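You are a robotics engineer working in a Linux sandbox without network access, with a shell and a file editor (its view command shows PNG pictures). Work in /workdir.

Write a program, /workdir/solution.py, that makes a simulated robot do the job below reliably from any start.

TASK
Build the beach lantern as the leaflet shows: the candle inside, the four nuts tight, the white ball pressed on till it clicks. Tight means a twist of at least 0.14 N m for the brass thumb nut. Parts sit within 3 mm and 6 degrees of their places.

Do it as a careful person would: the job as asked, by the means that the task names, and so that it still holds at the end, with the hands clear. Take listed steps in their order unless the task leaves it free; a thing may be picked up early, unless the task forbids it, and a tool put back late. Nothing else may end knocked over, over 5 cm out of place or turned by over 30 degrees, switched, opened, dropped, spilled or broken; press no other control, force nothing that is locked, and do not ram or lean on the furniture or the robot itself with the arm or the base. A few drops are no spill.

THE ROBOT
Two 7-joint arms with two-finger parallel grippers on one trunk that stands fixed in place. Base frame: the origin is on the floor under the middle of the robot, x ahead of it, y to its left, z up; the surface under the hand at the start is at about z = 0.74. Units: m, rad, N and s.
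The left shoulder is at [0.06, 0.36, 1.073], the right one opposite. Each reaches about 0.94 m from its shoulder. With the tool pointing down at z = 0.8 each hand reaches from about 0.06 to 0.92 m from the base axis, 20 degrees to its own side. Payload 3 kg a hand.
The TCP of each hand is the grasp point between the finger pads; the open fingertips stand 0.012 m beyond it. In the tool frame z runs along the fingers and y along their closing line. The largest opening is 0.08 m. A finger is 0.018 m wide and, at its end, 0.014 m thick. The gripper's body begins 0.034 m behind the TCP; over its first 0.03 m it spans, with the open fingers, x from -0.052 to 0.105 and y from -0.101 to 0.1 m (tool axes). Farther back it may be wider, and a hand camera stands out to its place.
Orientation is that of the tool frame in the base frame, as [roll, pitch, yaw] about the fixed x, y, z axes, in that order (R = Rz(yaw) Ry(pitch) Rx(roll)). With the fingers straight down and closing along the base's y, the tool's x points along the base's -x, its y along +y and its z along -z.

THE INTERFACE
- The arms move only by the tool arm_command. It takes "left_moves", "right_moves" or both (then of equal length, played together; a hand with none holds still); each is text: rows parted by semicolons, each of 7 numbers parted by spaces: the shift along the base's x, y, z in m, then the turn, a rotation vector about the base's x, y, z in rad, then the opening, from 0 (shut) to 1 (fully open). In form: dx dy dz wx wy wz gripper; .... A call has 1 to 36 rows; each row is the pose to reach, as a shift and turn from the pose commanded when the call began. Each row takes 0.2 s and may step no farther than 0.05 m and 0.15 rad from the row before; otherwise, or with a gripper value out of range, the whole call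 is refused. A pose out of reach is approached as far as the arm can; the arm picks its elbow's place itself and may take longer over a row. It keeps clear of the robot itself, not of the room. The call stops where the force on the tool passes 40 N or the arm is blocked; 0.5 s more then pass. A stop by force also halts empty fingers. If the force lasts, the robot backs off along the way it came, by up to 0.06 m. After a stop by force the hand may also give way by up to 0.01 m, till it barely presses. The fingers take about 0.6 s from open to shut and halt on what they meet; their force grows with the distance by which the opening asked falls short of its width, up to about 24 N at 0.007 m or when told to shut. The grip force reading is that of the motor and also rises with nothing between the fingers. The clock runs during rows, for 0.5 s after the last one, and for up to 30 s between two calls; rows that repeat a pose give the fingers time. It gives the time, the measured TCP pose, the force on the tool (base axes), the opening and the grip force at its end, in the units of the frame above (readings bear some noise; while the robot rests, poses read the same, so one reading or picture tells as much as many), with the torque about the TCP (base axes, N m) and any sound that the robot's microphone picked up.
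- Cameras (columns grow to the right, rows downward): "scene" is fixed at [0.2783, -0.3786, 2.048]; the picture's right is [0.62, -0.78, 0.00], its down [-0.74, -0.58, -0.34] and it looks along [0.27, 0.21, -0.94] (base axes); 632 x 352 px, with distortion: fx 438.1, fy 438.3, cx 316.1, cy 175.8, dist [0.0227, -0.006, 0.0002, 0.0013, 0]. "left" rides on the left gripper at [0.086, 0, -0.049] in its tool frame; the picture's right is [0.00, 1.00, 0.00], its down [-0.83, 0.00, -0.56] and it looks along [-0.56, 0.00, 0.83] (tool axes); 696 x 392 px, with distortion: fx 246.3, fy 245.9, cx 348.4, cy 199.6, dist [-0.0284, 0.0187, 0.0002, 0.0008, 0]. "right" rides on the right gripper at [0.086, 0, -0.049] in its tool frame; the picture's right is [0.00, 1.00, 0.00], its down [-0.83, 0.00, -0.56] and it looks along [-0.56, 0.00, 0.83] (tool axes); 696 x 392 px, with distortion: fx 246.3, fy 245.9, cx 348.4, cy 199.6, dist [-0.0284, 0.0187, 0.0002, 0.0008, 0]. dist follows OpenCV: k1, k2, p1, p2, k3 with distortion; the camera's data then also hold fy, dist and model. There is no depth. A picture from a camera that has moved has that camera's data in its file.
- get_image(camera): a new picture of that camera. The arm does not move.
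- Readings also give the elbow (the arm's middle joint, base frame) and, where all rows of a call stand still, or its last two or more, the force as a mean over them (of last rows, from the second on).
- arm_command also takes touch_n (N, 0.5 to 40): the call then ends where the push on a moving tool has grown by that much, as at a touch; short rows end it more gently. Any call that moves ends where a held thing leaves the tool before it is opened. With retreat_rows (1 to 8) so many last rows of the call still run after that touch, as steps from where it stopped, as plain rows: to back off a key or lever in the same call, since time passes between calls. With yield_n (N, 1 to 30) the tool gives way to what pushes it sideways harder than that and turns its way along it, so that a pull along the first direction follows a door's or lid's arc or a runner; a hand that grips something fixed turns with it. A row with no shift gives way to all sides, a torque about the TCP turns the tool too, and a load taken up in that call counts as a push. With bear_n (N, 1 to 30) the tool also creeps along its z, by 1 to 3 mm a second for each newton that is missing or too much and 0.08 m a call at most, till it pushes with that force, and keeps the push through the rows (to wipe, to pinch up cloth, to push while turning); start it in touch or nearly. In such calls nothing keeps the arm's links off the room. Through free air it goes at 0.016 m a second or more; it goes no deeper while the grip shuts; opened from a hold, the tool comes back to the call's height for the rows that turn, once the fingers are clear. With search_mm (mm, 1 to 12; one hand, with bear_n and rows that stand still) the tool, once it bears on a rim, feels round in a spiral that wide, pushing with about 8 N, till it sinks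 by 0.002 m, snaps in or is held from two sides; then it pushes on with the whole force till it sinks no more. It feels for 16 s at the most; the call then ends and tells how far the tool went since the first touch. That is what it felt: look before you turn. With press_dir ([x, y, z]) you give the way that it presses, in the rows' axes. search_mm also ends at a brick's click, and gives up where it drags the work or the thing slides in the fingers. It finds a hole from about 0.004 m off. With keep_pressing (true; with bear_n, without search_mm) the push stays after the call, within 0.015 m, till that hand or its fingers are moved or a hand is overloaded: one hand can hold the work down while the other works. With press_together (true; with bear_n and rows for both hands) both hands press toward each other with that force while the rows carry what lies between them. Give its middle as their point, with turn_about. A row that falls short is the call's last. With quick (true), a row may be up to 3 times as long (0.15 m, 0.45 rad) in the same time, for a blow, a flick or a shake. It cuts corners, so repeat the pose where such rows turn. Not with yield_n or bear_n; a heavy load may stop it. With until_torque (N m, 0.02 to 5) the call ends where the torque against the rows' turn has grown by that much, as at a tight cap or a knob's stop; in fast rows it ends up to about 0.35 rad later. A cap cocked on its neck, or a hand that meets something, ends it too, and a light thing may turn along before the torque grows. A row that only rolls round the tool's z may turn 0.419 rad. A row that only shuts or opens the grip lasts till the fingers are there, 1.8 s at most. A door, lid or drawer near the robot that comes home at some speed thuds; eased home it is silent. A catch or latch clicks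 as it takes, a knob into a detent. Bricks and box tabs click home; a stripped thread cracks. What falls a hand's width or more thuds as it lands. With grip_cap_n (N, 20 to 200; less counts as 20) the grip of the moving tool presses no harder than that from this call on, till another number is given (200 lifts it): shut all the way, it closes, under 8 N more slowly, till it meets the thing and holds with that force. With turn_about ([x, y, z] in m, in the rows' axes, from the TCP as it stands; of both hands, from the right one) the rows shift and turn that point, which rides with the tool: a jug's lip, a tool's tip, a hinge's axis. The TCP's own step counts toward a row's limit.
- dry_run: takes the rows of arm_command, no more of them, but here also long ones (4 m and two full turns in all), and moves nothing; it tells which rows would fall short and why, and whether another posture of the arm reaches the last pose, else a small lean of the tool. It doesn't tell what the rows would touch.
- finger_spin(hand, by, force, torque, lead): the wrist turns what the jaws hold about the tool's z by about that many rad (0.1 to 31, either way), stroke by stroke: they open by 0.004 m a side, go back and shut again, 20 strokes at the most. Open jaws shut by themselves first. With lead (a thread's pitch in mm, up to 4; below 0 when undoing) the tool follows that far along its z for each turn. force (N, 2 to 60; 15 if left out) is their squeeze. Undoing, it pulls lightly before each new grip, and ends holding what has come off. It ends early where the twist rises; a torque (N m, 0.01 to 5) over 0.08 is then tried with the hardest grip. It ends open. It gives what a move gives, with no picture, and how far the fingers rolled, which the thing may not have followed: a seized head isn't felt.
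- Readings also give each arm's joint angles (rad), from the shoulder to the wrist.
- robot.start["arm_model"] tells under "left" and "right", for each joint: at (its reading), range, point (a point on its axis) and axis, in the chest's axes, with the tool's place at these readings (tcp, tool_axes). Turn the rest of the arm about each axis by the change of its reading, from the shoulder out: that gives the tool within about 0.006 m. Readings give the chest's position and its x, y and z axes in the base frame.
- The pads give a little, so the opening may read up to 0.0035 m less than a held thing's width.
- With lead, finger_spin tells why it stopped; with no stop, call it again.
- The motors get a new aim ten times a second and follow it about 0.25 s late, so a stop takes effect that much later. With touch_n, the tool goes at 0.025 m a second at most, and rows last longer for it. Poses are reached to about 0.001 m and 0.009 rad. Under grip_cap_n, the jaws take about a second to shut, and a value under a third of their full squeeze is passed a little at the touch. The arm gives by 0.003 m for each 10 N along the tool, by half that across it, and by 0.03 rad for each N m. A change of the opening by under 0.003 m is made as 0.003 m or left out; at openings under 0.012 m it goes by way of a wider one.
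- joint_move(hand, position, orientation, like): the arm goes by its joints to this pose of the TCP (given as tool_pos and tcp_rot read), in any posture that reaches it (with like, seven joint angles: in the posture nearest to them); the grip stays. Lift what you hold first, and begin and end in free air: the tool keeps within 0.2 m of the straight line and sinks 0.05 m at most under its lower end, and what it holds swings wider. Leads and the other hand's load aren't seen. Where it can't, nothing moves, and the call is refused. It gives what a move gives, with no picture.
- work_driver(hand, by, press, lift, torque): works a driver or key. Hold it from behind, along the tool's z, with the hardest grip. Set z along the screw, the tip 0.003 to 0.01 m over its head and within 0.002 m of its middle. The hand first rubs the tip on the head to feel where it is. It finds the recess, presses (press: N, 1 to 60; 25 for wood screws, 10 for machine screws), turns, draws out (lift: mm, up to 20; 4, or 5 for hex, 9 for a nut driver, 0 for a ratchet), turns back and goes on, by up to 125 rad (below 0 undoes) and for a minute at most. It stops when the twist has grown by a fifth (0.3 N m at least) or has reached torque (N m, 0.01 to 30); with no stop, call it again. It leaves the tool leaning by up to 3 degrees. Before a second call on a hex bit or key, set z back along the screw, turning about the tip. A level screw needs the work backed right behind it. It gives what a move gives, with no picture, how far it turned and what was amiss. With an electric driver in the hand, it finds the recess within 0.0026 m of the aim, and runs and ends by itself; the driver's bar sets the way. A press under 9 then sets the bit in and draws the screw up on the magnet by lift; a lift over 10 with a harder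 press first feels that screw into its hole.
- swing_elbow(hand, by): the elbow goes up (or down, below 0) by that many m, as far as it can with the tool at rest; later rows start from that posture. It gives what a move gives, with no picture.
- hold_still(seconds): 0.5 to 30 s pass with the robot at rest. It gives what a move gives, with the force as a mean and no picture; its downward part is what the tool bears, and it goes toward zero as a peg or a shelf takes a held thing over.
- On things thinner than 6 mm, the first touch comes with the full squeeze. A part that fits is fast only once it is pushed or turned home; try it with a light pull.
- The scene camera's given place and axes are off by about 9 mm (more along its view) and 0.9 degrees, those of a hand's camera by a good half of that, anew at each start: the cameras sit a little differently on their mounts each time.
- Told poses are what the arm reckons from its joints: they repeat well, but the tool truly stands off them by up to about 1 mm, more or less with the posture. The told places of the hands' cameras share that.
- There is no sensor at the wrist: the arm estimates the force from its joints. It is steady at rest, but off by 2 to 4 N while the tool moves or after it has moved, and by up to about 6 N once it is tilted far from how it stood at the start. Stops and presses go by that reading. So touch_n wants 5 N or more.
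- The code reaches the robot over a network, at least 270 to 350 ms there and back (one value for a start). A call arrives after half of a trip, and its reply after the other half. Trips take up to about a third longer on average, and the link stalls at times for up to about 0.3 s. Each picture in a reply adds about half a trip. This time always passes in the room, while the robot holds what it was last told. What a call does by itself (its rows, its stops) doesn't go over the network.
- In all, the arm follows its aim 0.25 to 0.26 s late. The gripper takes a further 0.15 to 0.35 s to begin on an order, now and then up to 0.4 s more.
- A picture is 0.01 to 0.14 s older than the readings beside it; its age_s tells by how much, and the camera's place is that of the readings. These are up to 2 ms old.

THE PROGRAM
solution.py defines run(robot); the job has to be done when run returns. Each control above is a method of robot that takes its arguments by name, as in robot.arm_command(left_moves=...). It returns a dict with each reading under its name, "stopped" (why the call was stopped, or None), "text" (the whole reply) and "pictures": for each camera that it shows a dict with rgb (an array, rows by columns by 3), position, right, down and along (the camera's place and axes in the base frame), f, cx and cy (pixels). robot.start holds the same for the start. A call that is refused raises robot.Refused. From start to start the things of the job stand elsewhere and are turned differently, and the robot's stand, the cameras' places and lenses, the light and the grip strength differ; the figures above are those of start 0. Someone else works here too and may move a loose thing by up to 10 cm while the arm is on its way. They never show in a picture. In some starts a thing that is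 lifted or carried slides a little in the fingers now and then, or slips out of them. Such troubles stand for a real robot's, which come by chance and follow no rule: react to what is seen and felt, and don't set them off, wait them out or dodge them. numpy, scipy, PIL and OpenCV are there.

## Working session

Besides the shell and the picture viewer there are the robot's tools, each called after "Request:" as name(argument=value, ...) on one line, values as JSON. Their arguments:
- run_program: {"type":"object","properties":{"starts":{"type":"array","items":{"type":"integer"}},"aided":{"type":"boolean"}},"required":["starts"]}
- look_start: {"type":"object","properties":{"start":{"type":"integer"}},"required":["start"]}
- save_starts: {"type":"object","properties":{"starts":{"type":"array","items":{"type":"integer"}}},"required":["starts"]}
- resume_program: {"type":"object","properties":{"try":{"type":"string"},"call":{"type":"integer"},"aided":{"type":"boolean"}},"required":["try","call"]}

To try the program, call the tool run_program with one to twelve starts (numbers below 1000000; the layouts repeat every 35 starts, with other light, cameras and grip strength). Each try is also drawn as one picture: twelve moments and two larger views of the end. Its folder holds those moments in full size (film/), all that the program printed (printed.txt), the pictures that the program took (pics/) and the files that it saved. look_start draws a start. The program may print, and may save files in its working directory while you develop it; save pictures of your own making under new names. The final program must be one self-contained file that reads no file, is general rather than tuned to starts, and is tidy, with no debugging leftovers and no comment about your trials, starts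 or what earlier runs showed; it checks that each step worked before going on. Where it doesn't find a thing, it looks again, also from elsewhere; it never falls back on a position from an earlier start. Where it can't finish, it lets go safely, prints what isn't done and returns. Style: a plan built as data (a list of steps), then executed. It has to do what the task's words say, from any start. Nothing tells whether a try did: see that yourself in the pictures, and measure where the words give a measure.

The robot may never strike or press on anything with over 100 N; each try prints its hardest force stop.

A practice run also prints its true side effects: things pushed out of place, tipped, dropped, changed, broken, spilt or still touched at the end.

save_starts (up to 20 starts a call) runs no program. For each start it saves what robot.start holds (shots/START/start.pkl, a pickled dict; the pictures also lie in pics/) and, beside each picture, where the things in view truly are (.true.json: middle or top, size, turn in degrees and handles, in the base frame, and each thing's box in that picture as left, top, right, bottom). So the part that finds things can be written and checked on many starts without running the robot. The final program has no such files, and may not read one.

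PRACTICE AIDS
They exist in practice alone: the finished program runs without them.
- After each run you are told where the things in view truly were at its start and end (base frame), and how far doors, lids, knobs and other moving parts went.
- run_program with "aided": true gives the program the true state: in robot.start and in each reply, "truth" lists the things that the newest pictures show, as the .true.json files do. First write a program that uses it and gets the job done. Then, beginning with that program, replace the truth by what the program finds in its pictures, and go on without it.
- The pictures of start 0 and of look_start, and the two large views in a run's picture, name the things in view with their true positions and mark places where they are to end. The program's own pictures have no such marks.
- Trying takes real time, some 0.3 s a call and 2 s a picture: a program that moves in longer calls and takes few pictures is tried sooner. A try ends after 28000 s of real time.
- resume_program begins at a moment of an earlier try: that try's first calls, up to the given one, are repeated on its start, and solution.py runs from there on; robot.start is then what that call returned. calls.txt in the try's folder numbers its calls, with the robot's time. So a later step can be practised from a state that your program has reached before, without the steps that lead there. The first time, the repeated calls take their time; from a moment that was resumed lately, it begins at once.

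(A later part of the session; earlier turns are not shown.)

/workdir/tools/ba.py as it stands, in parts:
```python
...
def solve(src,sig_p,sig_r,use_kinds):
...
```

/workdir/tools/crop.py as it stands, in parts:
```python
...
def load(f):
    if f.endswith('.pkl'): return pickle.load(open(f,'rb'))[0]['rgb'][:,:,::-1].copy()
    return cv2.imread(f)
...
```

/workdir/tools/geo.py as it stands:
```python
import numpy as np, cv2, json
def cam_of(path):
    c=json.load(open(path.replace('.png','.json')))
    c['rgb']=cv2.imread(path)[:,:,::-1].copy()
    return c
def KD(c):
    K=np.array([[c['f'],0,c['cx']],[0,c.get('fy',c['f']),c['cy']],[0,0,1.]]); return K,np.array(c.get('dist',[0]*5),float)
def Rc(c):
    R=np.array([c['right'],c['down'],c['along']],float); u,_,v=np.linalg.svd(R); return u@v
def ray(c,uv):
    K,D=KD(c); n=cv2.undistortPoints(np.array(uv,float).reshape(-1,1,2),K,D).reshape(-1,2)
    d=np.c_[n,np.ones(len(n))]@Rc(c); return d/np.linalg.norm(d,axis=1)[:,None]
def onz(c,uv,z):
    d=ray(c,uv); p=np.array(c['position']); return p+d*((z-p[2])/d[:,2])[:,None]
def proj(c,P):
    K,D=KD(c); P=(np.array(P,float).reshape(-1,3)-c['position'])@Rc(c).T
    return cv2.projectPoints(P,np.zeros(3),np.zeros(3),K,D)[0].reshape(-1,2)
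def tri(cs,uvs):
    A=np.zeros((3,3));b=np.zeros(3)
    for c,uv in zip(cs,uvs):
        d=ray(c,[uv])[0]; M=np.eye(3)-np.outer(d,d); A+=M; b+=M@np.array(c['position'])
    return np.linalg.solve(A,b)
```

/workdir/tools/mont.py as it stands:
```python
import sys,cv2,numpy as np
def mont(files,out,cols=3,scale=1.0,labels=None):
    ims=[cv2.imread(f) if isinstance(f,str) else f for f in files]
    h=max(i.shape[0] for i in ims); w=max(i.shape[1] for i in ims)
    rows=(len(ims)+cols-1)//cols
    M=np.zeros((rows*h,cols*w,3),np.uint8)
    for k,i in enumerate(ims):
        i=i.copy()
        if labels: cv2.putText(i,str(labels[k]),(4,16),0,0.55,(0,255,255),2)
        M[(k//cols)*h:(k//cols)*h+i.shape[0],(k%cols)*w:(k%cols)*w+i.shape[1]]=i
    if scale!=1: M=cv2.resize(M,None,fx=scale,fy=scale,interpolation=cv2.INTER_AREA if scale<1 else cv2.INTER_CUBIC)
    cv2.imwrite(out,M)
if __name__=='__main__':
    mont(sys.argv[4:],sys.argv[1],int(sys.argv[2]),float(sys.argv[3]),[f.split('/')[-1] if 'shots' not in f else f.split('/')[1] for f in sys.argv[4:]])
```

```bash
cd /workdir; ls -l --time-style=full-iso runs/007_*/{solution.py,log.pkl} | awk '{print $7,$9}'; python3 - <<'E'
import pickle,numpy as np,sys,cv2
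sys.path.insert(0,'tools')
from mont import mont
np.set_printoptions(precision=2,suppress=True,linewidth=200)
log,_=pickle.load(open('runs/007_start0/log.pkl','rb'))
from geo import Rc
for h in ('right','left'):
    out=[]
    for tag,hh,c,r in log:
        if hh==h and tag.startswith('land '):
            t=np.array([float(v) for v in tag.split()[1:]]+[0])
            R=Rc(c).T; tcp=c['position']+R@np.array([0,0.044,0.088])
            out.append(np.r_[(tcp-t-[0.58,-0.03,1.0])*1e3,(np.array(r[h+'_tool_pos'])-t-[0.58,-0.03,1.0])*1e3,(R[:,2]-[0.5628,0,-0.8266])[:2]*1e3,R[0,0]*1e3])
    out=np.array(out); print(h); print(out); print(out.std(0))
ims=[];lab=[]
for s in (1,9,21):
    log,_=pickle.load(open(f'runs/007_start{s}/log.pkl','rb'))
    for k in (0,3,5,6):
        ims.append(cv2.rotate(log[k][2]['rgb'][:,:,::-1].copy(),cv2.ROTATE_180)); lab.append(f'{s} {k}')
mont(ims,'view/a.png',3,0.95,lab)
E
```

```text
13:00:46.312037724 runs/007_start0/log.pkl
12:57:35.559201718 runs/007_start0/solution.py
12:59:29.992034505 runs/007_start1/log.pkl
12:57:53.932852220 runs/007_start1/solution.py
12:59:36.920034797 runs/007_start11/log.pkl
12:57:55.032958337 runs/007_start11/solution.py
12:59:14.448033849 runs/007_start21/log.pkl
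12:57:33.959962054 runs/007_start21/solution.py
12:59:12.280033758 runs/007_start3/log.pkl
12:57:34.360750201 runs/007_start3/solution.py
12:59:13.984033830 runs/007_start9/log.pkl
12:57:33.959221164 runs/007_start9/solution.py
right
[[-1.2   0.71 -0.13 -0.23  0.43 -0.2   2.36 -2.19  1.81]
 [-1.01  0.97 -0.53  0.16  0.8  -0.6   2.36 -2.21  1.86]
 [-0.82  0.91  0.08 -0.16  0.54  0.    2.42 -2.21  1.9 ]
 [-1.05  0.31 -0.01  0.1   0.45  0.1   2.61 -2.5   1.81]
 [-0.95  0.34  0.41  0.    0.47 -0.1   2.72 -2.26  1.89]
 [-1.12  0.61  0.12 -0.08  0.56  0.3   2.83 -2.37  2.1 ]
 [-1.03  0.69 -0.21  0.13  0.42  0.2   2.56 -2.2   1.99]
 [-0.91  0.41  0.28  0.05  0.33  0.3   2.42 -2.19  1.81]
 [-1.01  0.68  0.01 -0.06  0.52  0.3   2.72 -2.23  2.08]
 [-0.67  0.42  0.38  0.39  0.36  0.2   2.49 -2.33  1.98]]
[0.14 0.22 0.27 0.17 0.13 0.27 0.16 0.1  0.1 ]
left
[[ 0.39 -0.5   0.65 -0.43 -0.37 -0.4   2.19 -0.78  3.45]
 [ 0.56 -0.01  0.31  0.06 -0.3  -0.3   1.83 -0.58  3.21]
 [ 0.25 -0.16  0.03 -0.16 -0.26 -0.6   2.01 -0.43  3.25]
 [ 0.92 -0.27  0.54  0.1  -0.35 -0.3   2.13 -0.63  3.45]
 [ 0.21 -0.34  0.33 -0.2  -0.43 -0.3   1.97 -0.61  3.26]
 [ 0.44  0.38  0.04  0.12  0.06 -0.5   2.08 -0.28  3.12]
 [ 0.65  0.4   0.74  0.03  0.12 -0.2   2.08 -0.64  3.35]
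 [ 0.26  0.2   0.93 -0.05 -0.07 -0.1   2.01 -0.93  3.31]
 [ 0.55  0.41  0.62 -0.16  0.22 -0.5   1.9  -0.4   3.51]
 [ 0.29 -0.34  0.41 -0.01 -0.44 -0.3   1.83 -0.43  3.25]]
[0.21 0.33 0.28 0.16 0.23 0.14 0.12 0.18 0.12]
```

View /workdir/view/a.png

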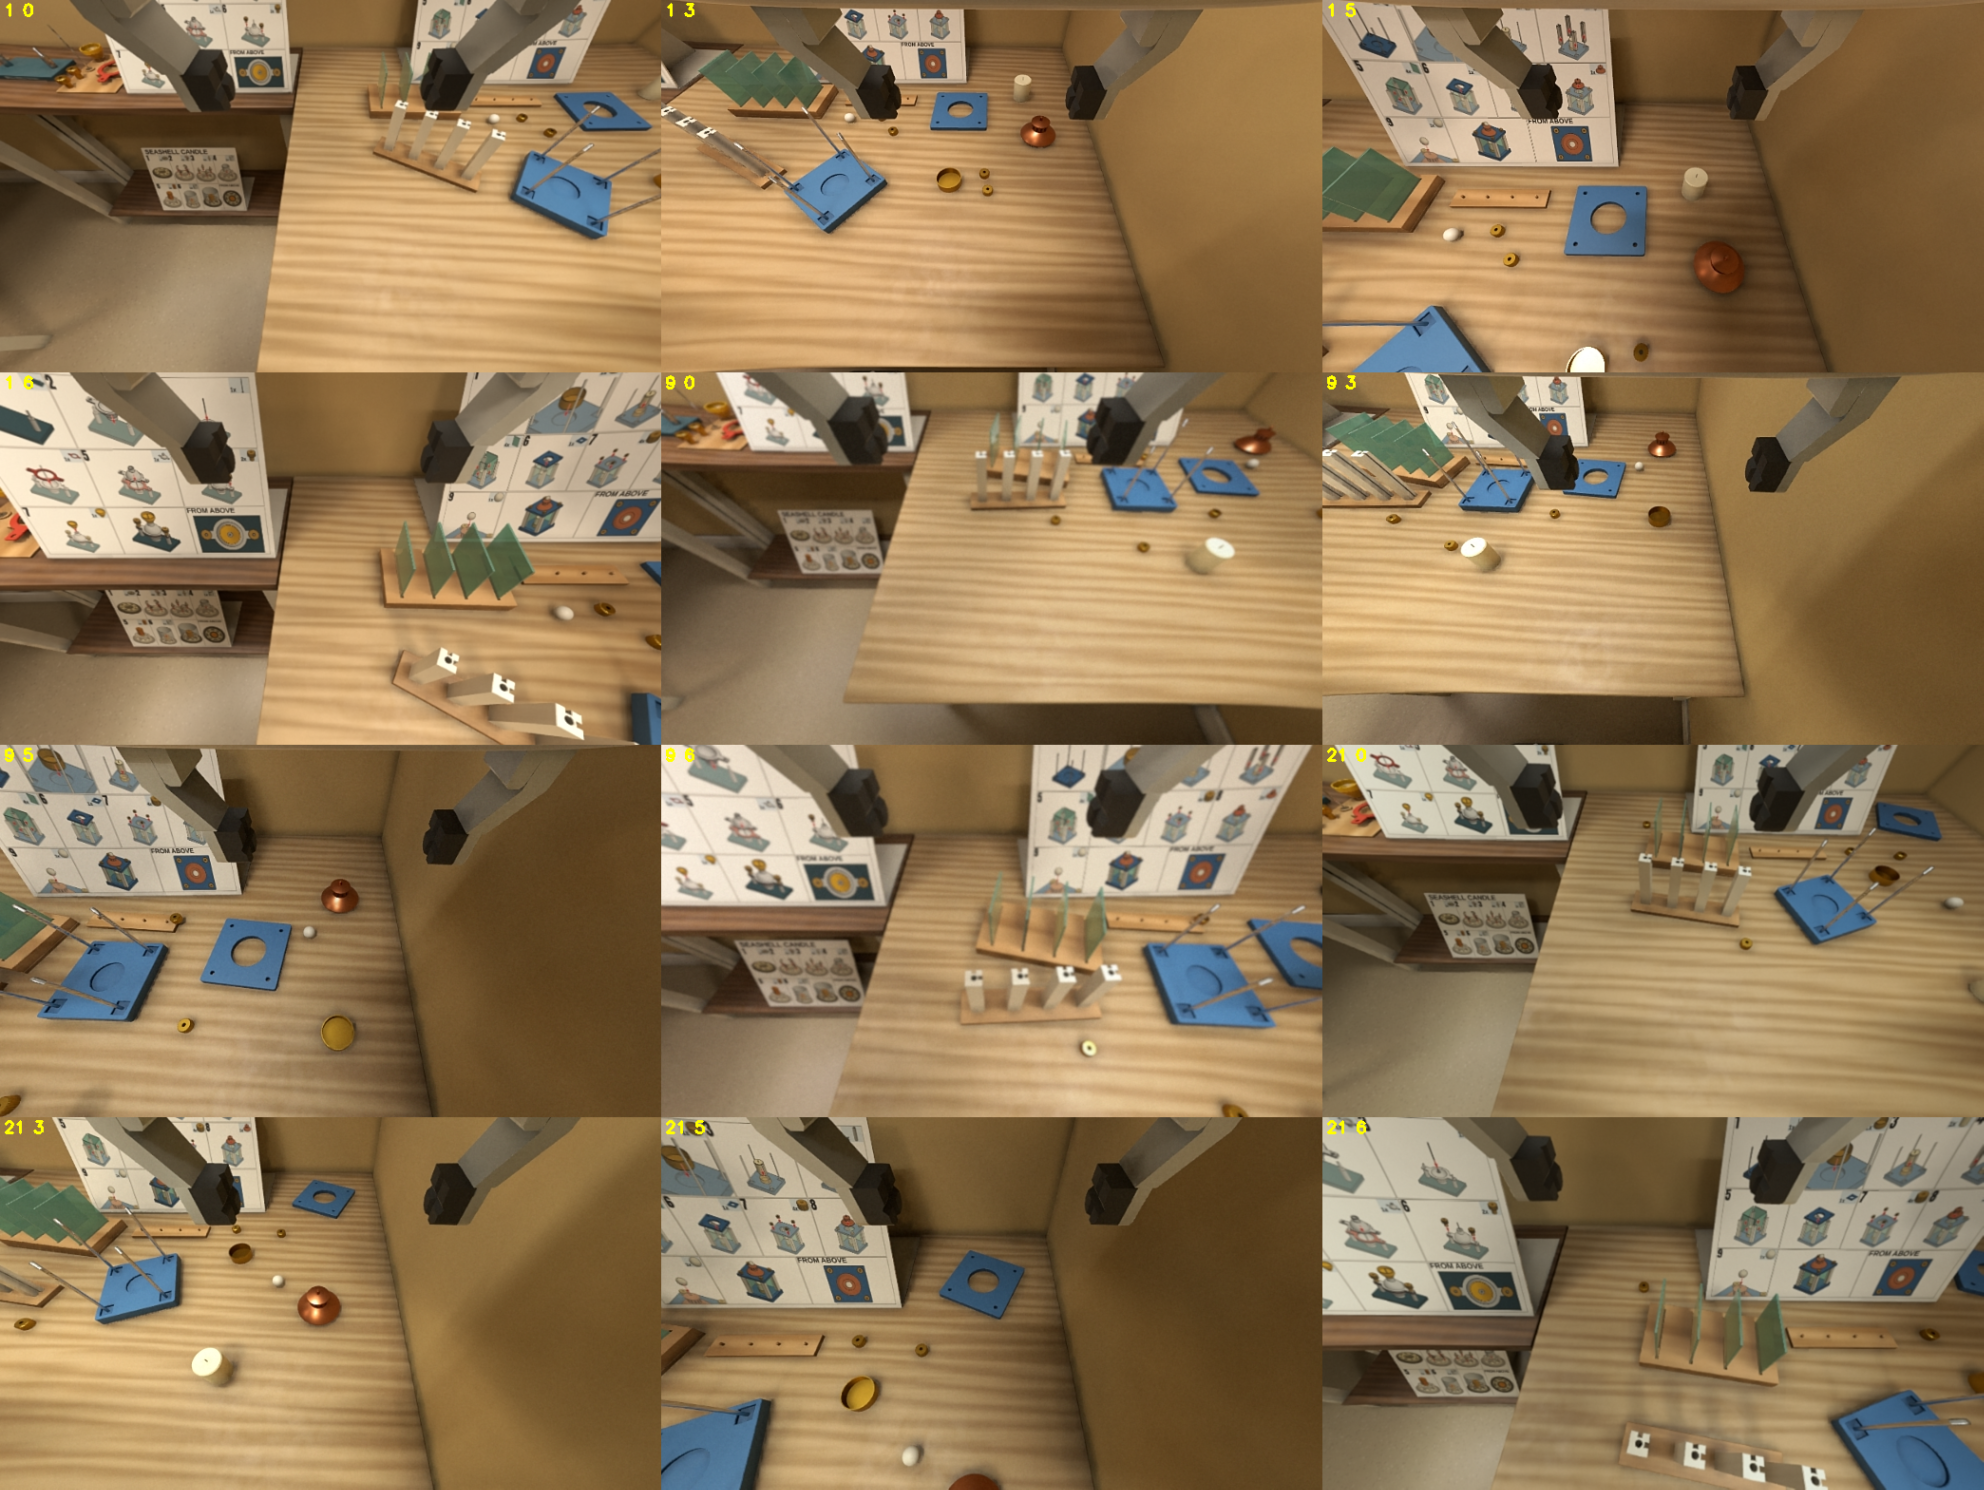

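```bash
cd /workdir; cat > tools/col.py <<'E'
import pickle,numpy as np,sys,cv2,json
sys.path.insert(0,'/workdir/tools')
from geo import *
from mont import mont
def feats(c):
    rgb=cv2.GaussianBlur(c['rgb'].astype('f4'),(0,0),0.7)+6
    L=np.log(rgb); F=np.dstack([L[...,0]-L[...,1],L[...,1]-L[...,2],L[...,1]])
    g=np.stack(np.meshgrid(np.arange(0.45,0.8,0.01),np.arange(-0.45,0.25,0.01),[0.74]),-1).reshape(-1,3)
    d=(g-c['position'])@c['along']; uv=proj(c,g[d>0.1]).round().astype(int); ok=(uv[:,0]>=0)&(uv[:,0]<696)&(uv[:,1]>=0)&(uv[:,1]<260)
    w=np.median(F[uv[ok,1],uv[ok,0]],0)
    return F-w,w
ims=[];lab=[]
for s,k in [(1,5),(9,6),(21,5),(11,2)]:
    log,_=pickle.load(open(f'/workdir/runs/007_start{s}/log.pkl','rb'))
    c=log[k][2]; F,w=feats(c); print(w)
    r=lambda x: cv2.rotate(x,cv2.ROTATE_180)
    ims+=[r(c['rgb'][:,:,::-1].copy())]+[r(cv2.applyColorMap(np.clip(128+F[...,i]*g,0,255).astype('u1'),cv2.COLORMAP_JET)) for i,g in((0,400),(1,250))]
mont(ims,'/workdir/view/a.png',3,0.95)
E
python3 tools/col.py
```

```text
[0.23330545 0.36691904 5.0133295 ]
[0.17606354 0.30104542 5.0604143 ]
[0.19535899 0.38065934 4.9039097 ]
[0.22115946 0.35176373 4.931487  ]
```

View /workdir/view/a.png

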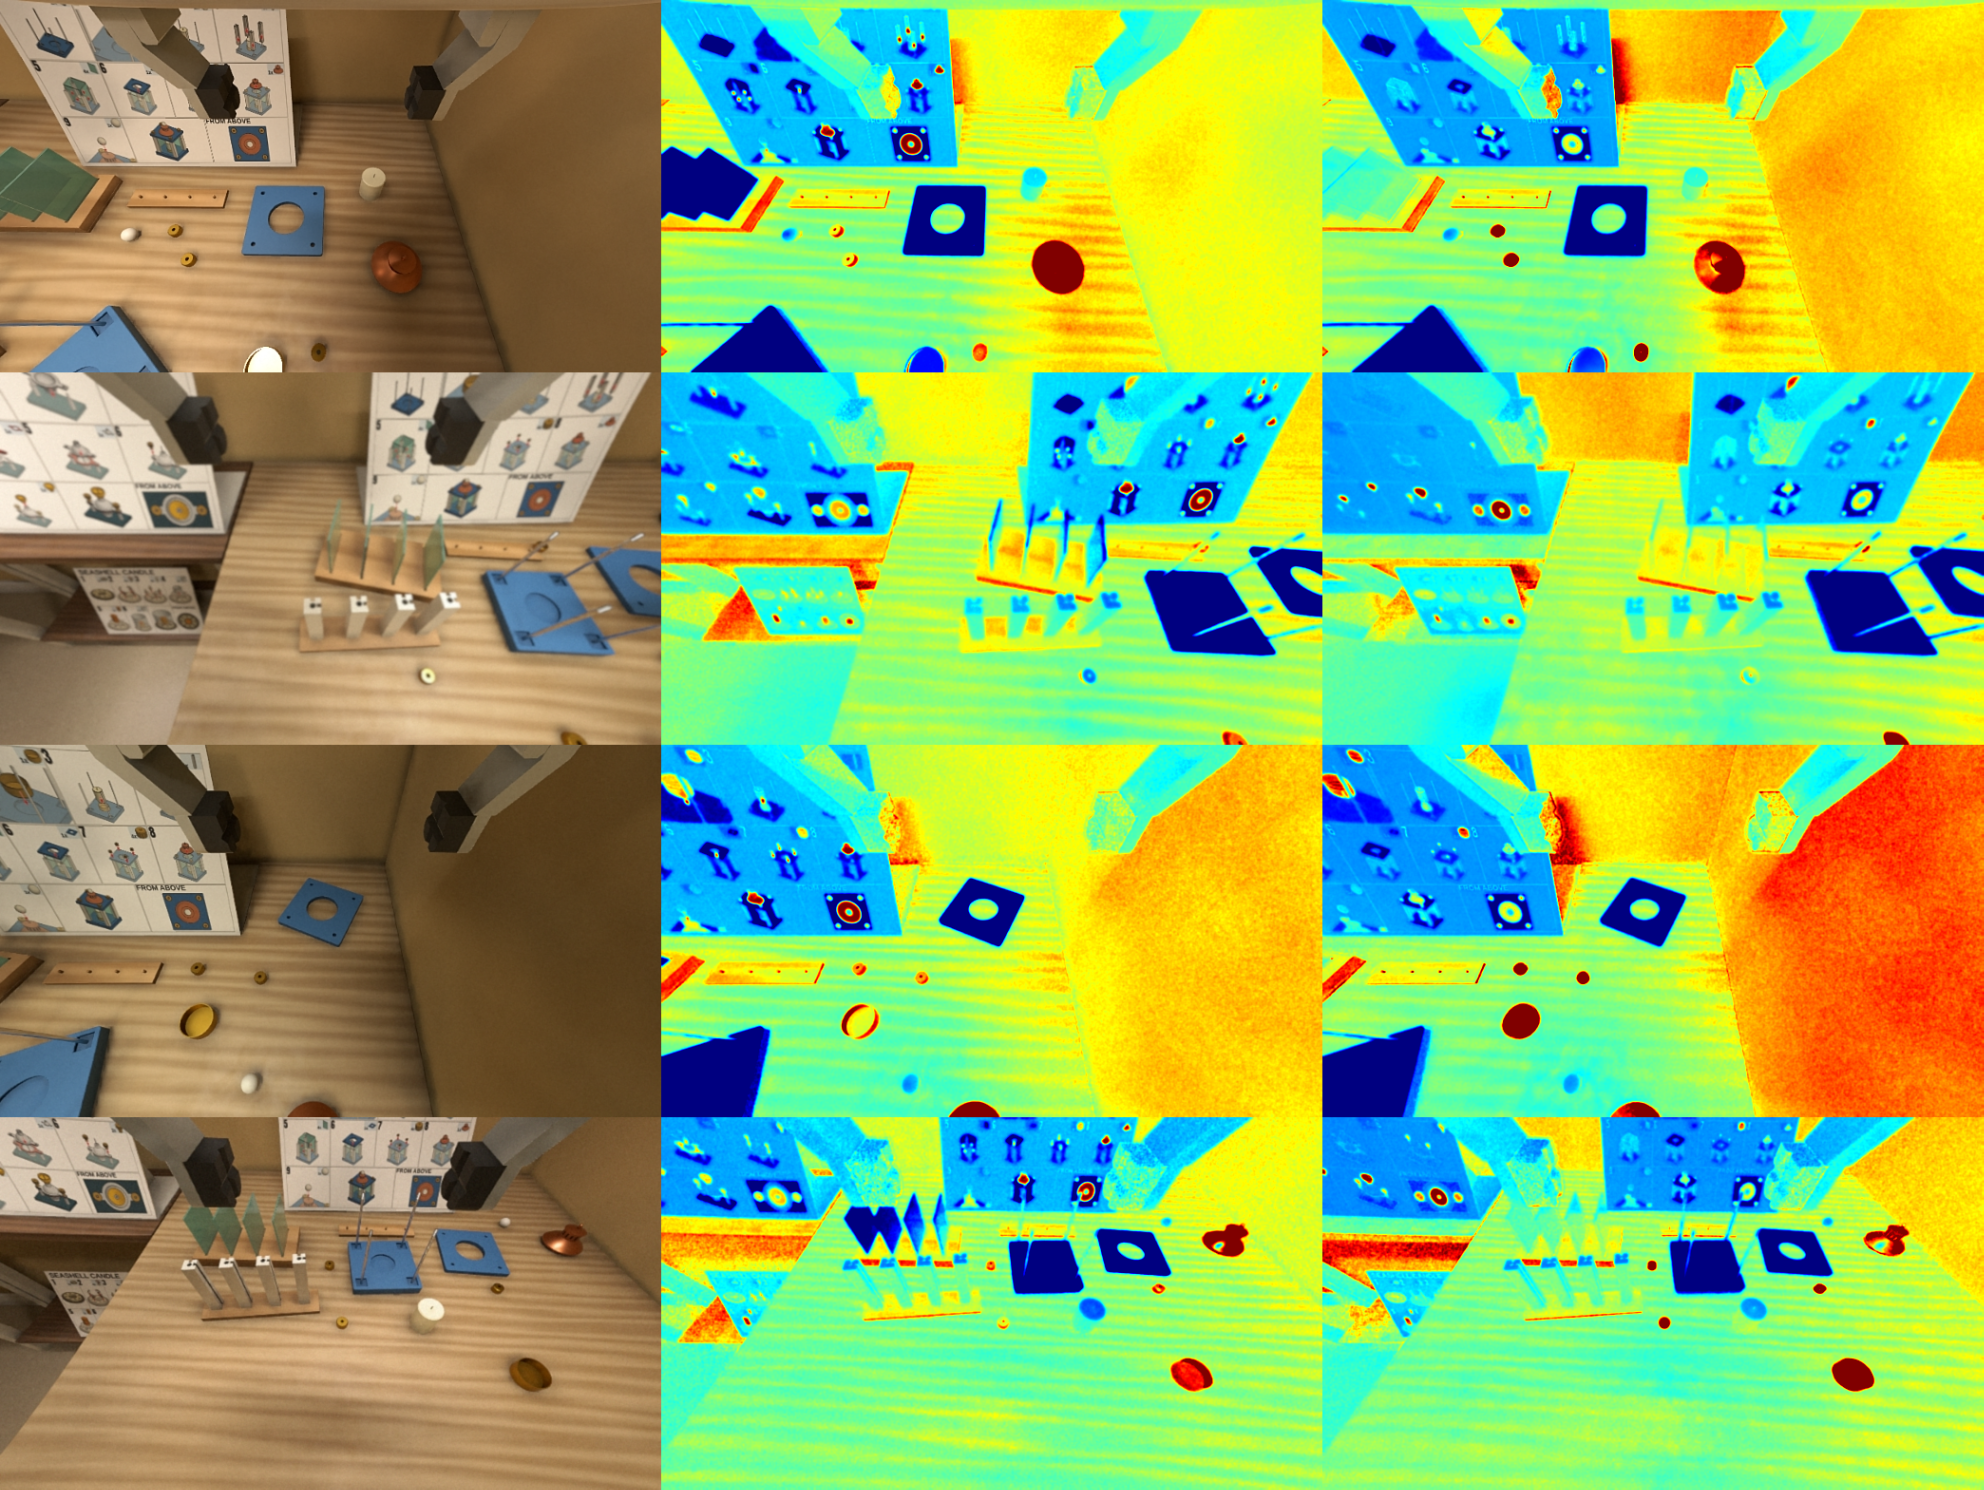

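```bash
cd /workdir; cat > src/00_head.py <<'E'
"""Builds the beach lantern: cup, candle, posts, panes, top frame, nuts, hood and ball.

The hand cameras find the parts by colour and then fit each part's edges to the picture.
The same fit calibrates the cameras and measures how a part sits in the fingers.
"""
import itertools

import cv2
import numpy as np
from scipy import ndimage
from scipy.spatial import ConvexHull
from scipy.spatial.transform import Rotation

E
cat > src/10_geometry.py <<'E'

# ---------------------------------------------------------------------------------------------
# Poses (4 x 4 matrices; lengths in m, angles in rad)
# ---------------------------------------------------------------------------------------------

UP = np.array([0.0, 0.0, 1.0])
QUARTER = np.pi / 2
FINGERS_DOWN = np.diag([-1.0, 1.0, -1.0])
inverse = np.linalg.inv


def turn(vector):
    return Rotation.from_rotvec(vector).as_matrix()


def turn_vector(matrix):
    return Rotation.from_matrix(matrix).as_rotvec()


def pose(position=(0, 0, 0), rotation=None):
    result = np.eye(4)
    result[:3, 3] = position
    if rotation is not None:
        result[:3, :3] = rotation
    return result


def upright(x, y, z, yaw=0.0):
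    return pose((x, y, z), turn(yaw * UP))


def twist(six):
    return pose(six[:3], turn(six[3:]))


def shifted(frame, shift):
    return pose(frame[:3, 3] + shift, frame[:3, :3])


def carry(frame, points):
    return np.asarray(points) @ frame[:3, :3].T + frame[:3, 3]


def yaw_of(frame):
    return np.arctan2(frame[1, 0], frame[0, 0])


def wrapped(angle, period=2 * np.pi):
    return (angle + period / 2) % period - period / 2


def unit(vectors):
    return vectors / (np.linalg.norm(vectors, axis=-1, keepdims=True) + 1e-12)


def dot(a, b):
    return (a * b).sum(axis=-1)


def heading(angle):
    return np.array([np.cos(angle), np.sin(angle), 0.0])


def apart(a, b):
    """Level distance between two poses."""
    return np.linalg.norm(a[:2, 3] - b[:2, 3])

E
cat > src/20_shapes.py <<'E'

# ---------------------------------------------------------------------------------------------
# Shapes
# ---------------------------------------------------------------------------------------------

class Solid:
    """A convex body, given by its corners."""

    def __init__(self, corners):
        self.corners = np.asarray(corners, float)
        self.hull = ConvexHull(self.corners)
        self.planes = np.unique(self.hull.equations.round(7), axis=0)

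    def distance(self, points):
        """Distance of the points from the body; it comes out short beside an edge."""
        return (points @ self.planes[:, :3].T + self.planes[:, 3]).max(axis=1)

    def hides(self, eye, points, margin):
        """Which points the body, grown by the margin, hides from the eye."""
        start = self.planes[:, :3] @ eye + self.planes[:, 3] - margin
        slope = (points - eye) @ self.planes[:, :3].T
        crossing = -start / np.where(np.abs(slope) < 1e-12, 1e-12, slope)
        enters = np.where(slope < 0, crossing, 0.0).max(axis=1)
        leaves = np.where(slope >= 0, crossing, 1.0).min(axis=1)
        return enters < np.minimum(leaves, 1.0)

    def edges(self, spacing):
        """Samples along the edges, each a point, a tangent and the two faces' normals."""
        normals = self.hull.equations[:, :3]
        samples = []
        for face, others in enumerate(self.hull.neighbors):
            for k, other in enumerate(others):
                if other > face and normals[face] @ normals[other] < 0.9999:
                    a, b = self.corners[np.delete(self.hull.simplices[face], k)]
                    faces = sorted((normals[face], normals[other]), key=lambda n: -n[2])
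                    samples += edge_samples(a, b, *faces, spacing)
        return samples


def edge_samples(a, b, face, other_face, spacing):
    count = max(1, int(round(np.linalg.norm(b - a) / spacing)))
    return [(a + (b - a) * (k + 0.5) / count, unit(b - a), face, other_face) for k in range(count)]


def box(xs, ys, zs):
    return Solid(list(itertools.product(xs, ys, zs)))


def slab(half_x, half_y, bottom, top):
    return box((-half_x, half_x), (-half_y, half_y), (bottom, top))


def circle(radius, z, centre=(0, 0), sides=32):
    angles = np.arange(sides) * 2 * np.pi / sides
    return np.c_[centre[0] + radius * np.cos(angles), centre[1] + radius * np.sin(angles),
                 np.full(sides, z)]


def square(half, z, centre=(0, 0)):
    return np.array([(centre[0] + half * x, centre[1] + half * y, z) for x, y in CORNERS])


def turned(*profile, centre=(0, 0), sides=32):
    """A convex body of revolution through the (radius, height) pairs."""
    return Solid(np.vstack([circle(radius, z, centre, sides) for radius, z in profile]))


def opening(loop, spacing):
    """Edge samples of a hole in a top face; its loop runs anticlockwise."""
    samples = []
    for a, b in zip(loop, np.roll(loop, -1, axis=0)):
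        samples += edge_samples(a, b, UP, unit(np.cross(UP, b - a)), spacing)
    return samples


class Shape:
    """What a thing looks like: its solids, the edges to fit, and the colour lost across them.

    Without a tone, any change of colour counts as an edge.
    """

    def __init__(self, solids, holes=(), tone=None, spacing=0.003, keep=None, lines=None):
        self.solids = solids
        self.tone = tone
        samples = lines or [s for solid in solids for s in solid.edges(spacing)]
        samples = [s for s in samples if keep is None or keep(s[0])]
        samples += [s for loop in holes for s in opening(loop, spacing)]
        self.point, self.tangent, self.face, self.other_face = np.array(samples).swapaxes(0, 1)
        self.sharp = dot(self.face, self.other_face) < 0.6

    def outline(self, eye):
        """The edges that the eye sees: points, tangents and directions off the nearer face."""
        sight = unit(eye - self.point)
        facing, other_facing = dot(self.face, sight), dot(self.other_face, sight)
        crease = self.sharp & (np.minimum(facing, other_facing) > 0.12)
        rim = (facing * other_facing <= 0) & ~(self.sharp & (np.maximum(facing, other_facing) < 0.05))
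        for solid in self.solids:
            hidden = solid.hides(eye, self.point, -0.0004)
            crease, rim = crease & ~hidden, rim & ~hidden
        seen = np.where((facing > 0)[:, None], self.face, self.other_face)
        beyond = np.where((facing > 0)[:, None], self.other_face, self.face)
        outward = unit(beyond - seen * dot(seen, beyond)[:, None])
        outward = np.where(rim[:, None], unit(self.face + self.other_face), outward)
        use = crease | rim
        return self.point[use], self.tangent[use], outward[use]

E
cat > src/30_vision.py <<'E'

# ---------------------------------------------------------------------------------------------
# Pictures and edge fitting
# ---------------------------------------------------------------------------------------------

class View:
    """A hand camera's picture, with the places that it was taken from."""

    def __init__(self, picture, arm):
        self.arm = arm
        self.gap = arm.gap
        self.rgb = np.asarray(picture["rgb"], np.float32)
        left, _, right = np.linalg.svd(np.array([picture[k] for k in ("right", "down", "along")]).T)
        self.told = pose(picture["position"], left @ right)
        self.tool = self.told @ inverse(MOUNT)
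        self.focal = np.array([picture["f"], picture.get("fy", picture["f"])])
        self.centre = np.array([picture["cx"], picture["cy"]])
        self.distortion = picture.get("dist", np.zeros(5))
        self.maps = {}

    @property
    def camera(self):
        return self.told @ self.arm.mount_error

    def pixels(self, points):
        """Where points in the camera's frame show; far off the picture if they are behind it."""
        k1, k2, p1, p2, k3 = self.distortion
        x, y = (np.clip(points[..., k] / np.maximum(points[..., 2], 1e-4), -3, 3) for k in (0, 1))
        r2 = x * x + y * y
        radial = 1 + r2 * (k1 + r2 * (k2 + r2 * k3))
        bent = np.stack([x * radial + 2 * p1 * x * y + p2 * (r2 + 2 * x * x),
                         y * radial + p1 * (r2 + 2 * y * y) + 2 * p2 * x * y], axis=-1)
        return np.where((r2 < 4)[..., None], bent * self.focal + self.centre, -1e4)

    def project(self, points):
        return self.pixels(carry(inverse(self.camera), points))

    def inside(self, pixels, border=4):
        return ((pixels > border) & (pixels < np.array(self.rgb.shape[1::-1]) - 1 - border)).all(axis=-1)

    def hand(self):
        """The hand's own solids with their poses."""
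        return [(solid, self.tool) for solid in finger_solids(self.gap) + [PALM]]


def sample(image, pixels, how=cv2.INTER_LINEAR):
    pixels = pixels.astype(np.float32)
    return cv2.remap(image, pixels[..., 0], pixels[..., 1], how)


class Sighting:
    """One shape in one view; frame(x) gives its pose in the camera's frame for the unknowns x."""

    def __init__(self, view, shape, frame, blockers=()):
        self.view, self.shape, self.frame, self.blockers = view, shape, frame, blockers
        self.points = self.found = self.normals = self.strong = None

    def predict(self, x):
        """Works out where the unhidden edges should show, and their outward normals."""
        view, frame = self.view, self.frame(x)
        points, tangents, outward = self.shape.outline(inverse(frame)[:3, 3])
        pixels = view.pixels(carry(frame, points))
        use = view.inside(pixels, 6)
        for solid, place in self.blockers:
            camera = inverse(place) @ view.camera
            use &= ~solid.hides(camera[:3, 3], carry(camera @ frame, points), 0.0008)
        points, pixels = points[use], pixels[use]
        along = view.pixels(carry(frame, points + 1e-4 * tangents[use])) - pixels
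        normals = unit(along[:, ::-1] * (1, -1))
        off = view.pixels(carry(frame, points + 1e-4 * outward[use])) - pixels
        self.points, self.normals = points, normals * np.sign(dot(off, normals))[:, None]
        return pixels

    def strength(self, pixels, offsets):
        """How strong an edge lies at each offset along the normals."""
        line = pixels[:, None] + self.normals[:, None] * offsets[None, :, None]
        across = (self.normals[:, ::-1] * (1, -1))[:, None]
        step = sum(sign * sample(self.view.rgb, line - sign * 0.5 * self.normals[:, None] + k * across,
                                 cv2.INTER_CUBIC)
                   for sign in (1, -1) for k in (-0.8, 0, 0.8)) / 3
        if self.shape.tone is None:
            return np.linalg.norm(step, axis=-1)
        return np.maximum(step @ self.shape.tone, 0)

    def search(self, x, window):
        """Finds the edge that lies best within so many pixels of each predicted one."""
        pixels = self.predict(x)
        if not len(pixels):
            self.found, self.strong = pixels, np.zeros(0, bool)
            return
        offsets = np.arange(-window - 1.5, window + 1.51, 0.25)
        strength = self.strength(pixels, offsets)
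        peaks = (strength >= ndimage.maximum_filter1d(strength, 5, axis=1)) & (np.abs(offsets) <= window)
        best = (strength * peaks * np.exp(-0.5 * (offsets / window) ** 2)).argmax(axis=1)
        rows = np.arange(len(best))
        height = strength[rows, best] * peaks[rows, best]
        weight = np.maximum(strength - 0.6 * height[:, None], 0) * (np.abs(offsets - offsets[best, None]) <= 1.5)
        self.found = pixels + self.normals * (weight @ offsets / (weight.sum(axis=1) + 1e-9))[:, None]
        self.strong = height > EDGE_FLOOR

    def misses(self, x):
        """Pixels between the predicted and the found edges."""
        return dot(self.view.pixels(carry(self.frame(x), self.points)) - self.found, self.normals)


class Fit:
    """Fits unknowns, known to be zero within their spreads, to the edges of some sightings."""

    def __init__(self, sightings, spreads, windows=(5, 3, 2, 1.5), start=None):
        spreads = np.asarray(spreads, float)
        x = np.zeros(len(spreads)) if start is None else np.array(start, float)

        def misses(values):
            return np.concatenate([s.misses(values) for s in sightings])

        for window in windows:
            for sighting in sightings:
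                sighting.search(x, window)
            strong = np.concatenate([s.strong for s in sightings])
            miss = misses(x)
            slopes = np.array([(misses(x + 1e-6 * e) - miss) / 1e-6 for e in np.eye(len(x))]).T
            step = np.zeros(len(x))
            for scale in np.geomspace(window, max(0.6, window / 3), 6):
                weight = strong / (1 + ((miss + slopes @ step) / scale) ** 2) ** 2
                information = slopes.T @ (slopes * weight[:, None]) + np.diag(spreads ** -2)
                step = -np.linalg.solve(information, slopes.T @ (weight * miss) + x / spreads ** 2)
            x = x + step
        self.x = x
        self.doubt = np.sqrt(np.diag(inverse(information)))
        agreeing = [s.strong & (np.abs(s.misses(x)) < 0.9) for s in sightings]
        self.count = int(sum(a.sum() for a in agreeing))
        self.share = self.count / max(1, sum(len(a) for a in agreeing))
        self.shares = [a.mean() if len(a) else 0.0 for a in agreeing]

E
cat > tools/cal1.py <<'E'
import pickle,sys
exec(''.join(open('/workdir/src/'+f).read() for f in ['00_head.py','10_geometry.py','20_shapes.py','30_vision.py']))
np.set_printoptions(precision=2,suppress=True,linewidth=200)
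CORNERS=((1,1),(-1,1),(-1,-1),(1,-1)); EDGE_FLOOR=5
a=np.arcsin(0.5628)
MOUNT=pose([0.086,0,-0.048],np.array([[0,1,0],[-np.cos(a),0,-np.sin(a)],[-np.sin(a),0,np.cos(a)]]).T)
PALM=slab(0.032,0.103,-0.1,-0.036)
def finger_solids(gap): return [Solid([(x,s*(gap/2+y),z) for x in(-0.012,0.012) for y,z in((-0.002,0.013),(0.016,0.013),(0.028,-0.04),(0.006,-0.04),(-0.002,-0.012))]) for s in(1,-1)]
RODS=[(0.047*x,0.047*y) for x,y in CORNERS]
BLUE=np.array([-0.4,0,1.])
def mkbase(h=0.0627,t=0.018,R=0.0243,b=0.0101): return Shape([slab(h,h,0,t)]+[turned((0.003,t),(0.003,0.137),centre=c,sides=6) for c in RODS],holes=[circle(R,t)]+[square(b,t,c) for c in RODS],tone=BLUE,spacing=0.004,keep=lambda p:abs(p[2]-t)<1e-6 and 0.06<max(abs(p[:2])) and min(abs(p[:2]))<0.056)
def mkframe(h=0.0628,t=0.010,R=0.03,b=0.0032): return Shape([slab(h,h,0,t)],holes=[circle(R,t)]+[circle(b,t,c,8) for c in RODS],tone=BLUE,spacing=0.004,keep=lambda p:abs(p[2]-t)<1e-6 and min(abs(p[:2]))<0.056)
BASE=mkbase();FRAME=mkframe()
class A:
    def __init__(s): s.gap=0.08; s.mount_error=np.eye(4)
def load(s):
    log,truth=pickle.load(open(f'/workdir/runs/007_start{s}/log.pkl','rb'))
    arms={'left':A(),'right':A()}; V=[]
    for tag,h,c,r in log:
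        arms[h].gap=r[h+'_finger_gap']; v=View(c,arms[h]); v.tag=tag; v.h=h; v.r=r; V.append(v)
    return V,arms,truth
def tp(truth,n):
    t=[t for t in truth if t['name']==n][0]; return upright(*t['centre'][:2],0.74,np.radians(t['yaw']))
if __name__=='__main__':
  out={}
  for s in (0,1,3,9,11,21):
    V,arms,truth=load(s); B=tp(truth,'lantern base'); F=tp(truth,'top frame')
    for h in arms:
        vs=[v for v in V if v.h==h and v.tag in('survey','cal')]
        S=[]
        for v in vs:
            S.append(Sighting(v,BASE,lambda x,v=v:inverse(v.told@twist(x[:6]))@B@twist(x[6:12]),v.hand()))
            S.append(Sighting(v,FRAME,lambda x,v=v:inverse(v.told@twist(x[:6]))@F@twist(x[12:18]),v.hand()))
        f=Fit(S,[.01]*6+[.002,.002,.003,.002,.002,.02]*2,windows=(14,10,6,4,2,1.5,1.5))
        print(s,h,'E',f.x[:6]*1e3,'base',f.x[6:12]*1e3,'frame',f.x[12:15]*1e3,'%.2f'%f.share,f.doubt[:6]*1e3)
        out[s,h]=f.x[:6]
  pickle.dump(out,open('/workdir/tools/E.pkl','wb'))
E
time python3 tools/cal1.py
```

```text
0 left E [ -1.28   3.24 -11.19  -3.11   0.2   -2.35] base [ 0.14  0.65  2.21  0.85 -1.88  3.3 ] frame [ 0.01 -0.28  0.23] 0.89 [0.12 0.25 0.27 0.44 0.36 0.37]
0 right E [ 2.63  3.53 -7.93 -6.02 -4.77 -9.85] base [-0.39 -1.43 -0.03  0.81  0.39  4.77] frame [ 0.33 -1.91 -1.81] 0.96 [0.14 0.22 0.19 0.47 0.43 0.33]
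1 left E [-1.95  3.3   1.68 -2.2  12.3  -0.89] base [-0.28 -0.38  1.23 -0.94 -1.03 -7.88] frame [-0.5  -0.11 -0.52] 0.97 [0.1  0.21 0.23 0.43 0.28 0.32]
1 right E [ -3.61   3.94 -11.88   8.65  -0.25  -2.64] base [ 1.14  0.78  0.61  0.33 -0.1  -8.21] frame [ 1.22 -0.43 -0.86] 0.95 [0.15 0.26 0.21 0.6  0.43 0.38]
3 left E [ -0.54  -2.22  -1.17 -11.24  -0.42  -1.65] base [-0.69 -0.23  1.42  0.37  0.24 -0.69] frame [-0.78  0.3  -0.64] 0.96 [0.12 0.22 0.24 0.43 0.36 0.36]
3 right E [ 1.64  0.7   8.81  5.93 14.47  3.29] base [ 0.38  0.03  1.44 -1.17  1.62 -1.66] frame [-0.63 -1.24 -0.71] 0.97 [0.12 0.23 0.18 0.59 0.36 0.31]
9 left E [-0.96 -1.64  8.05 -4.87 -0.78 -1.68] base [ 0.53 -0.04  2.58  3.22 -1.57 -0.78] frame [ 0.3  -0.16  0.5 ] 0.89 [0.14 0.3  0.33 0.53 0.41 0.43]
9 right E [  3.27   3.82 -11.07   3.43   9.91 -12.61] base [-0.52 -1.18  1.19  1.48  0.89 -0.19] frame [-0.99  0.49 -0.6 ] 0.92 [0.15 0.21 0.2  0.45 0.44 0.34]
11 left E [ 5.68 -1.89  8.88 -6.2  -8.41 -8.09] base [-0.41 -0.37  1.57  2.08 -1.09  3.31] frame [-0.29 -0.28 -0.61] 0.95 [0.12 0.23 0.25 0.43 0.35 0.33]
11 right E [  1.18   1.26 -10.52  -4.07   2.01   1.7 ] base [ 0.28 -0.12  1.11  2.67  2.33  4.58] frame [ 0.31  0.23 -1.21] 0.96 [0.14 0.21 0.18 0.45 0.42 0.31]
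21 left E [ 2.37 -5.03  1.17 17.9  -8.08 -9.07] base [-0.77  0.48  1.45 -1.32 -0.28 -7.68] frame [ 0.75  0.15 -1.28] 0.93 [0.1  0.24 0.24 0.49 0.29 0.34]
21 right E [ 1.54  0.94  0.1  -3.37 -0.48  1.41] base [ 0.04  0.04 -0.17  0.02  0.2  -8.74] frame [ 0.52  0.19 -1.68] 0.94 [0.13 0.26 0.23 0.55 0.42 0.36]
real	0m8.113s
user	0m7.612s
sys	0m0.434s
```

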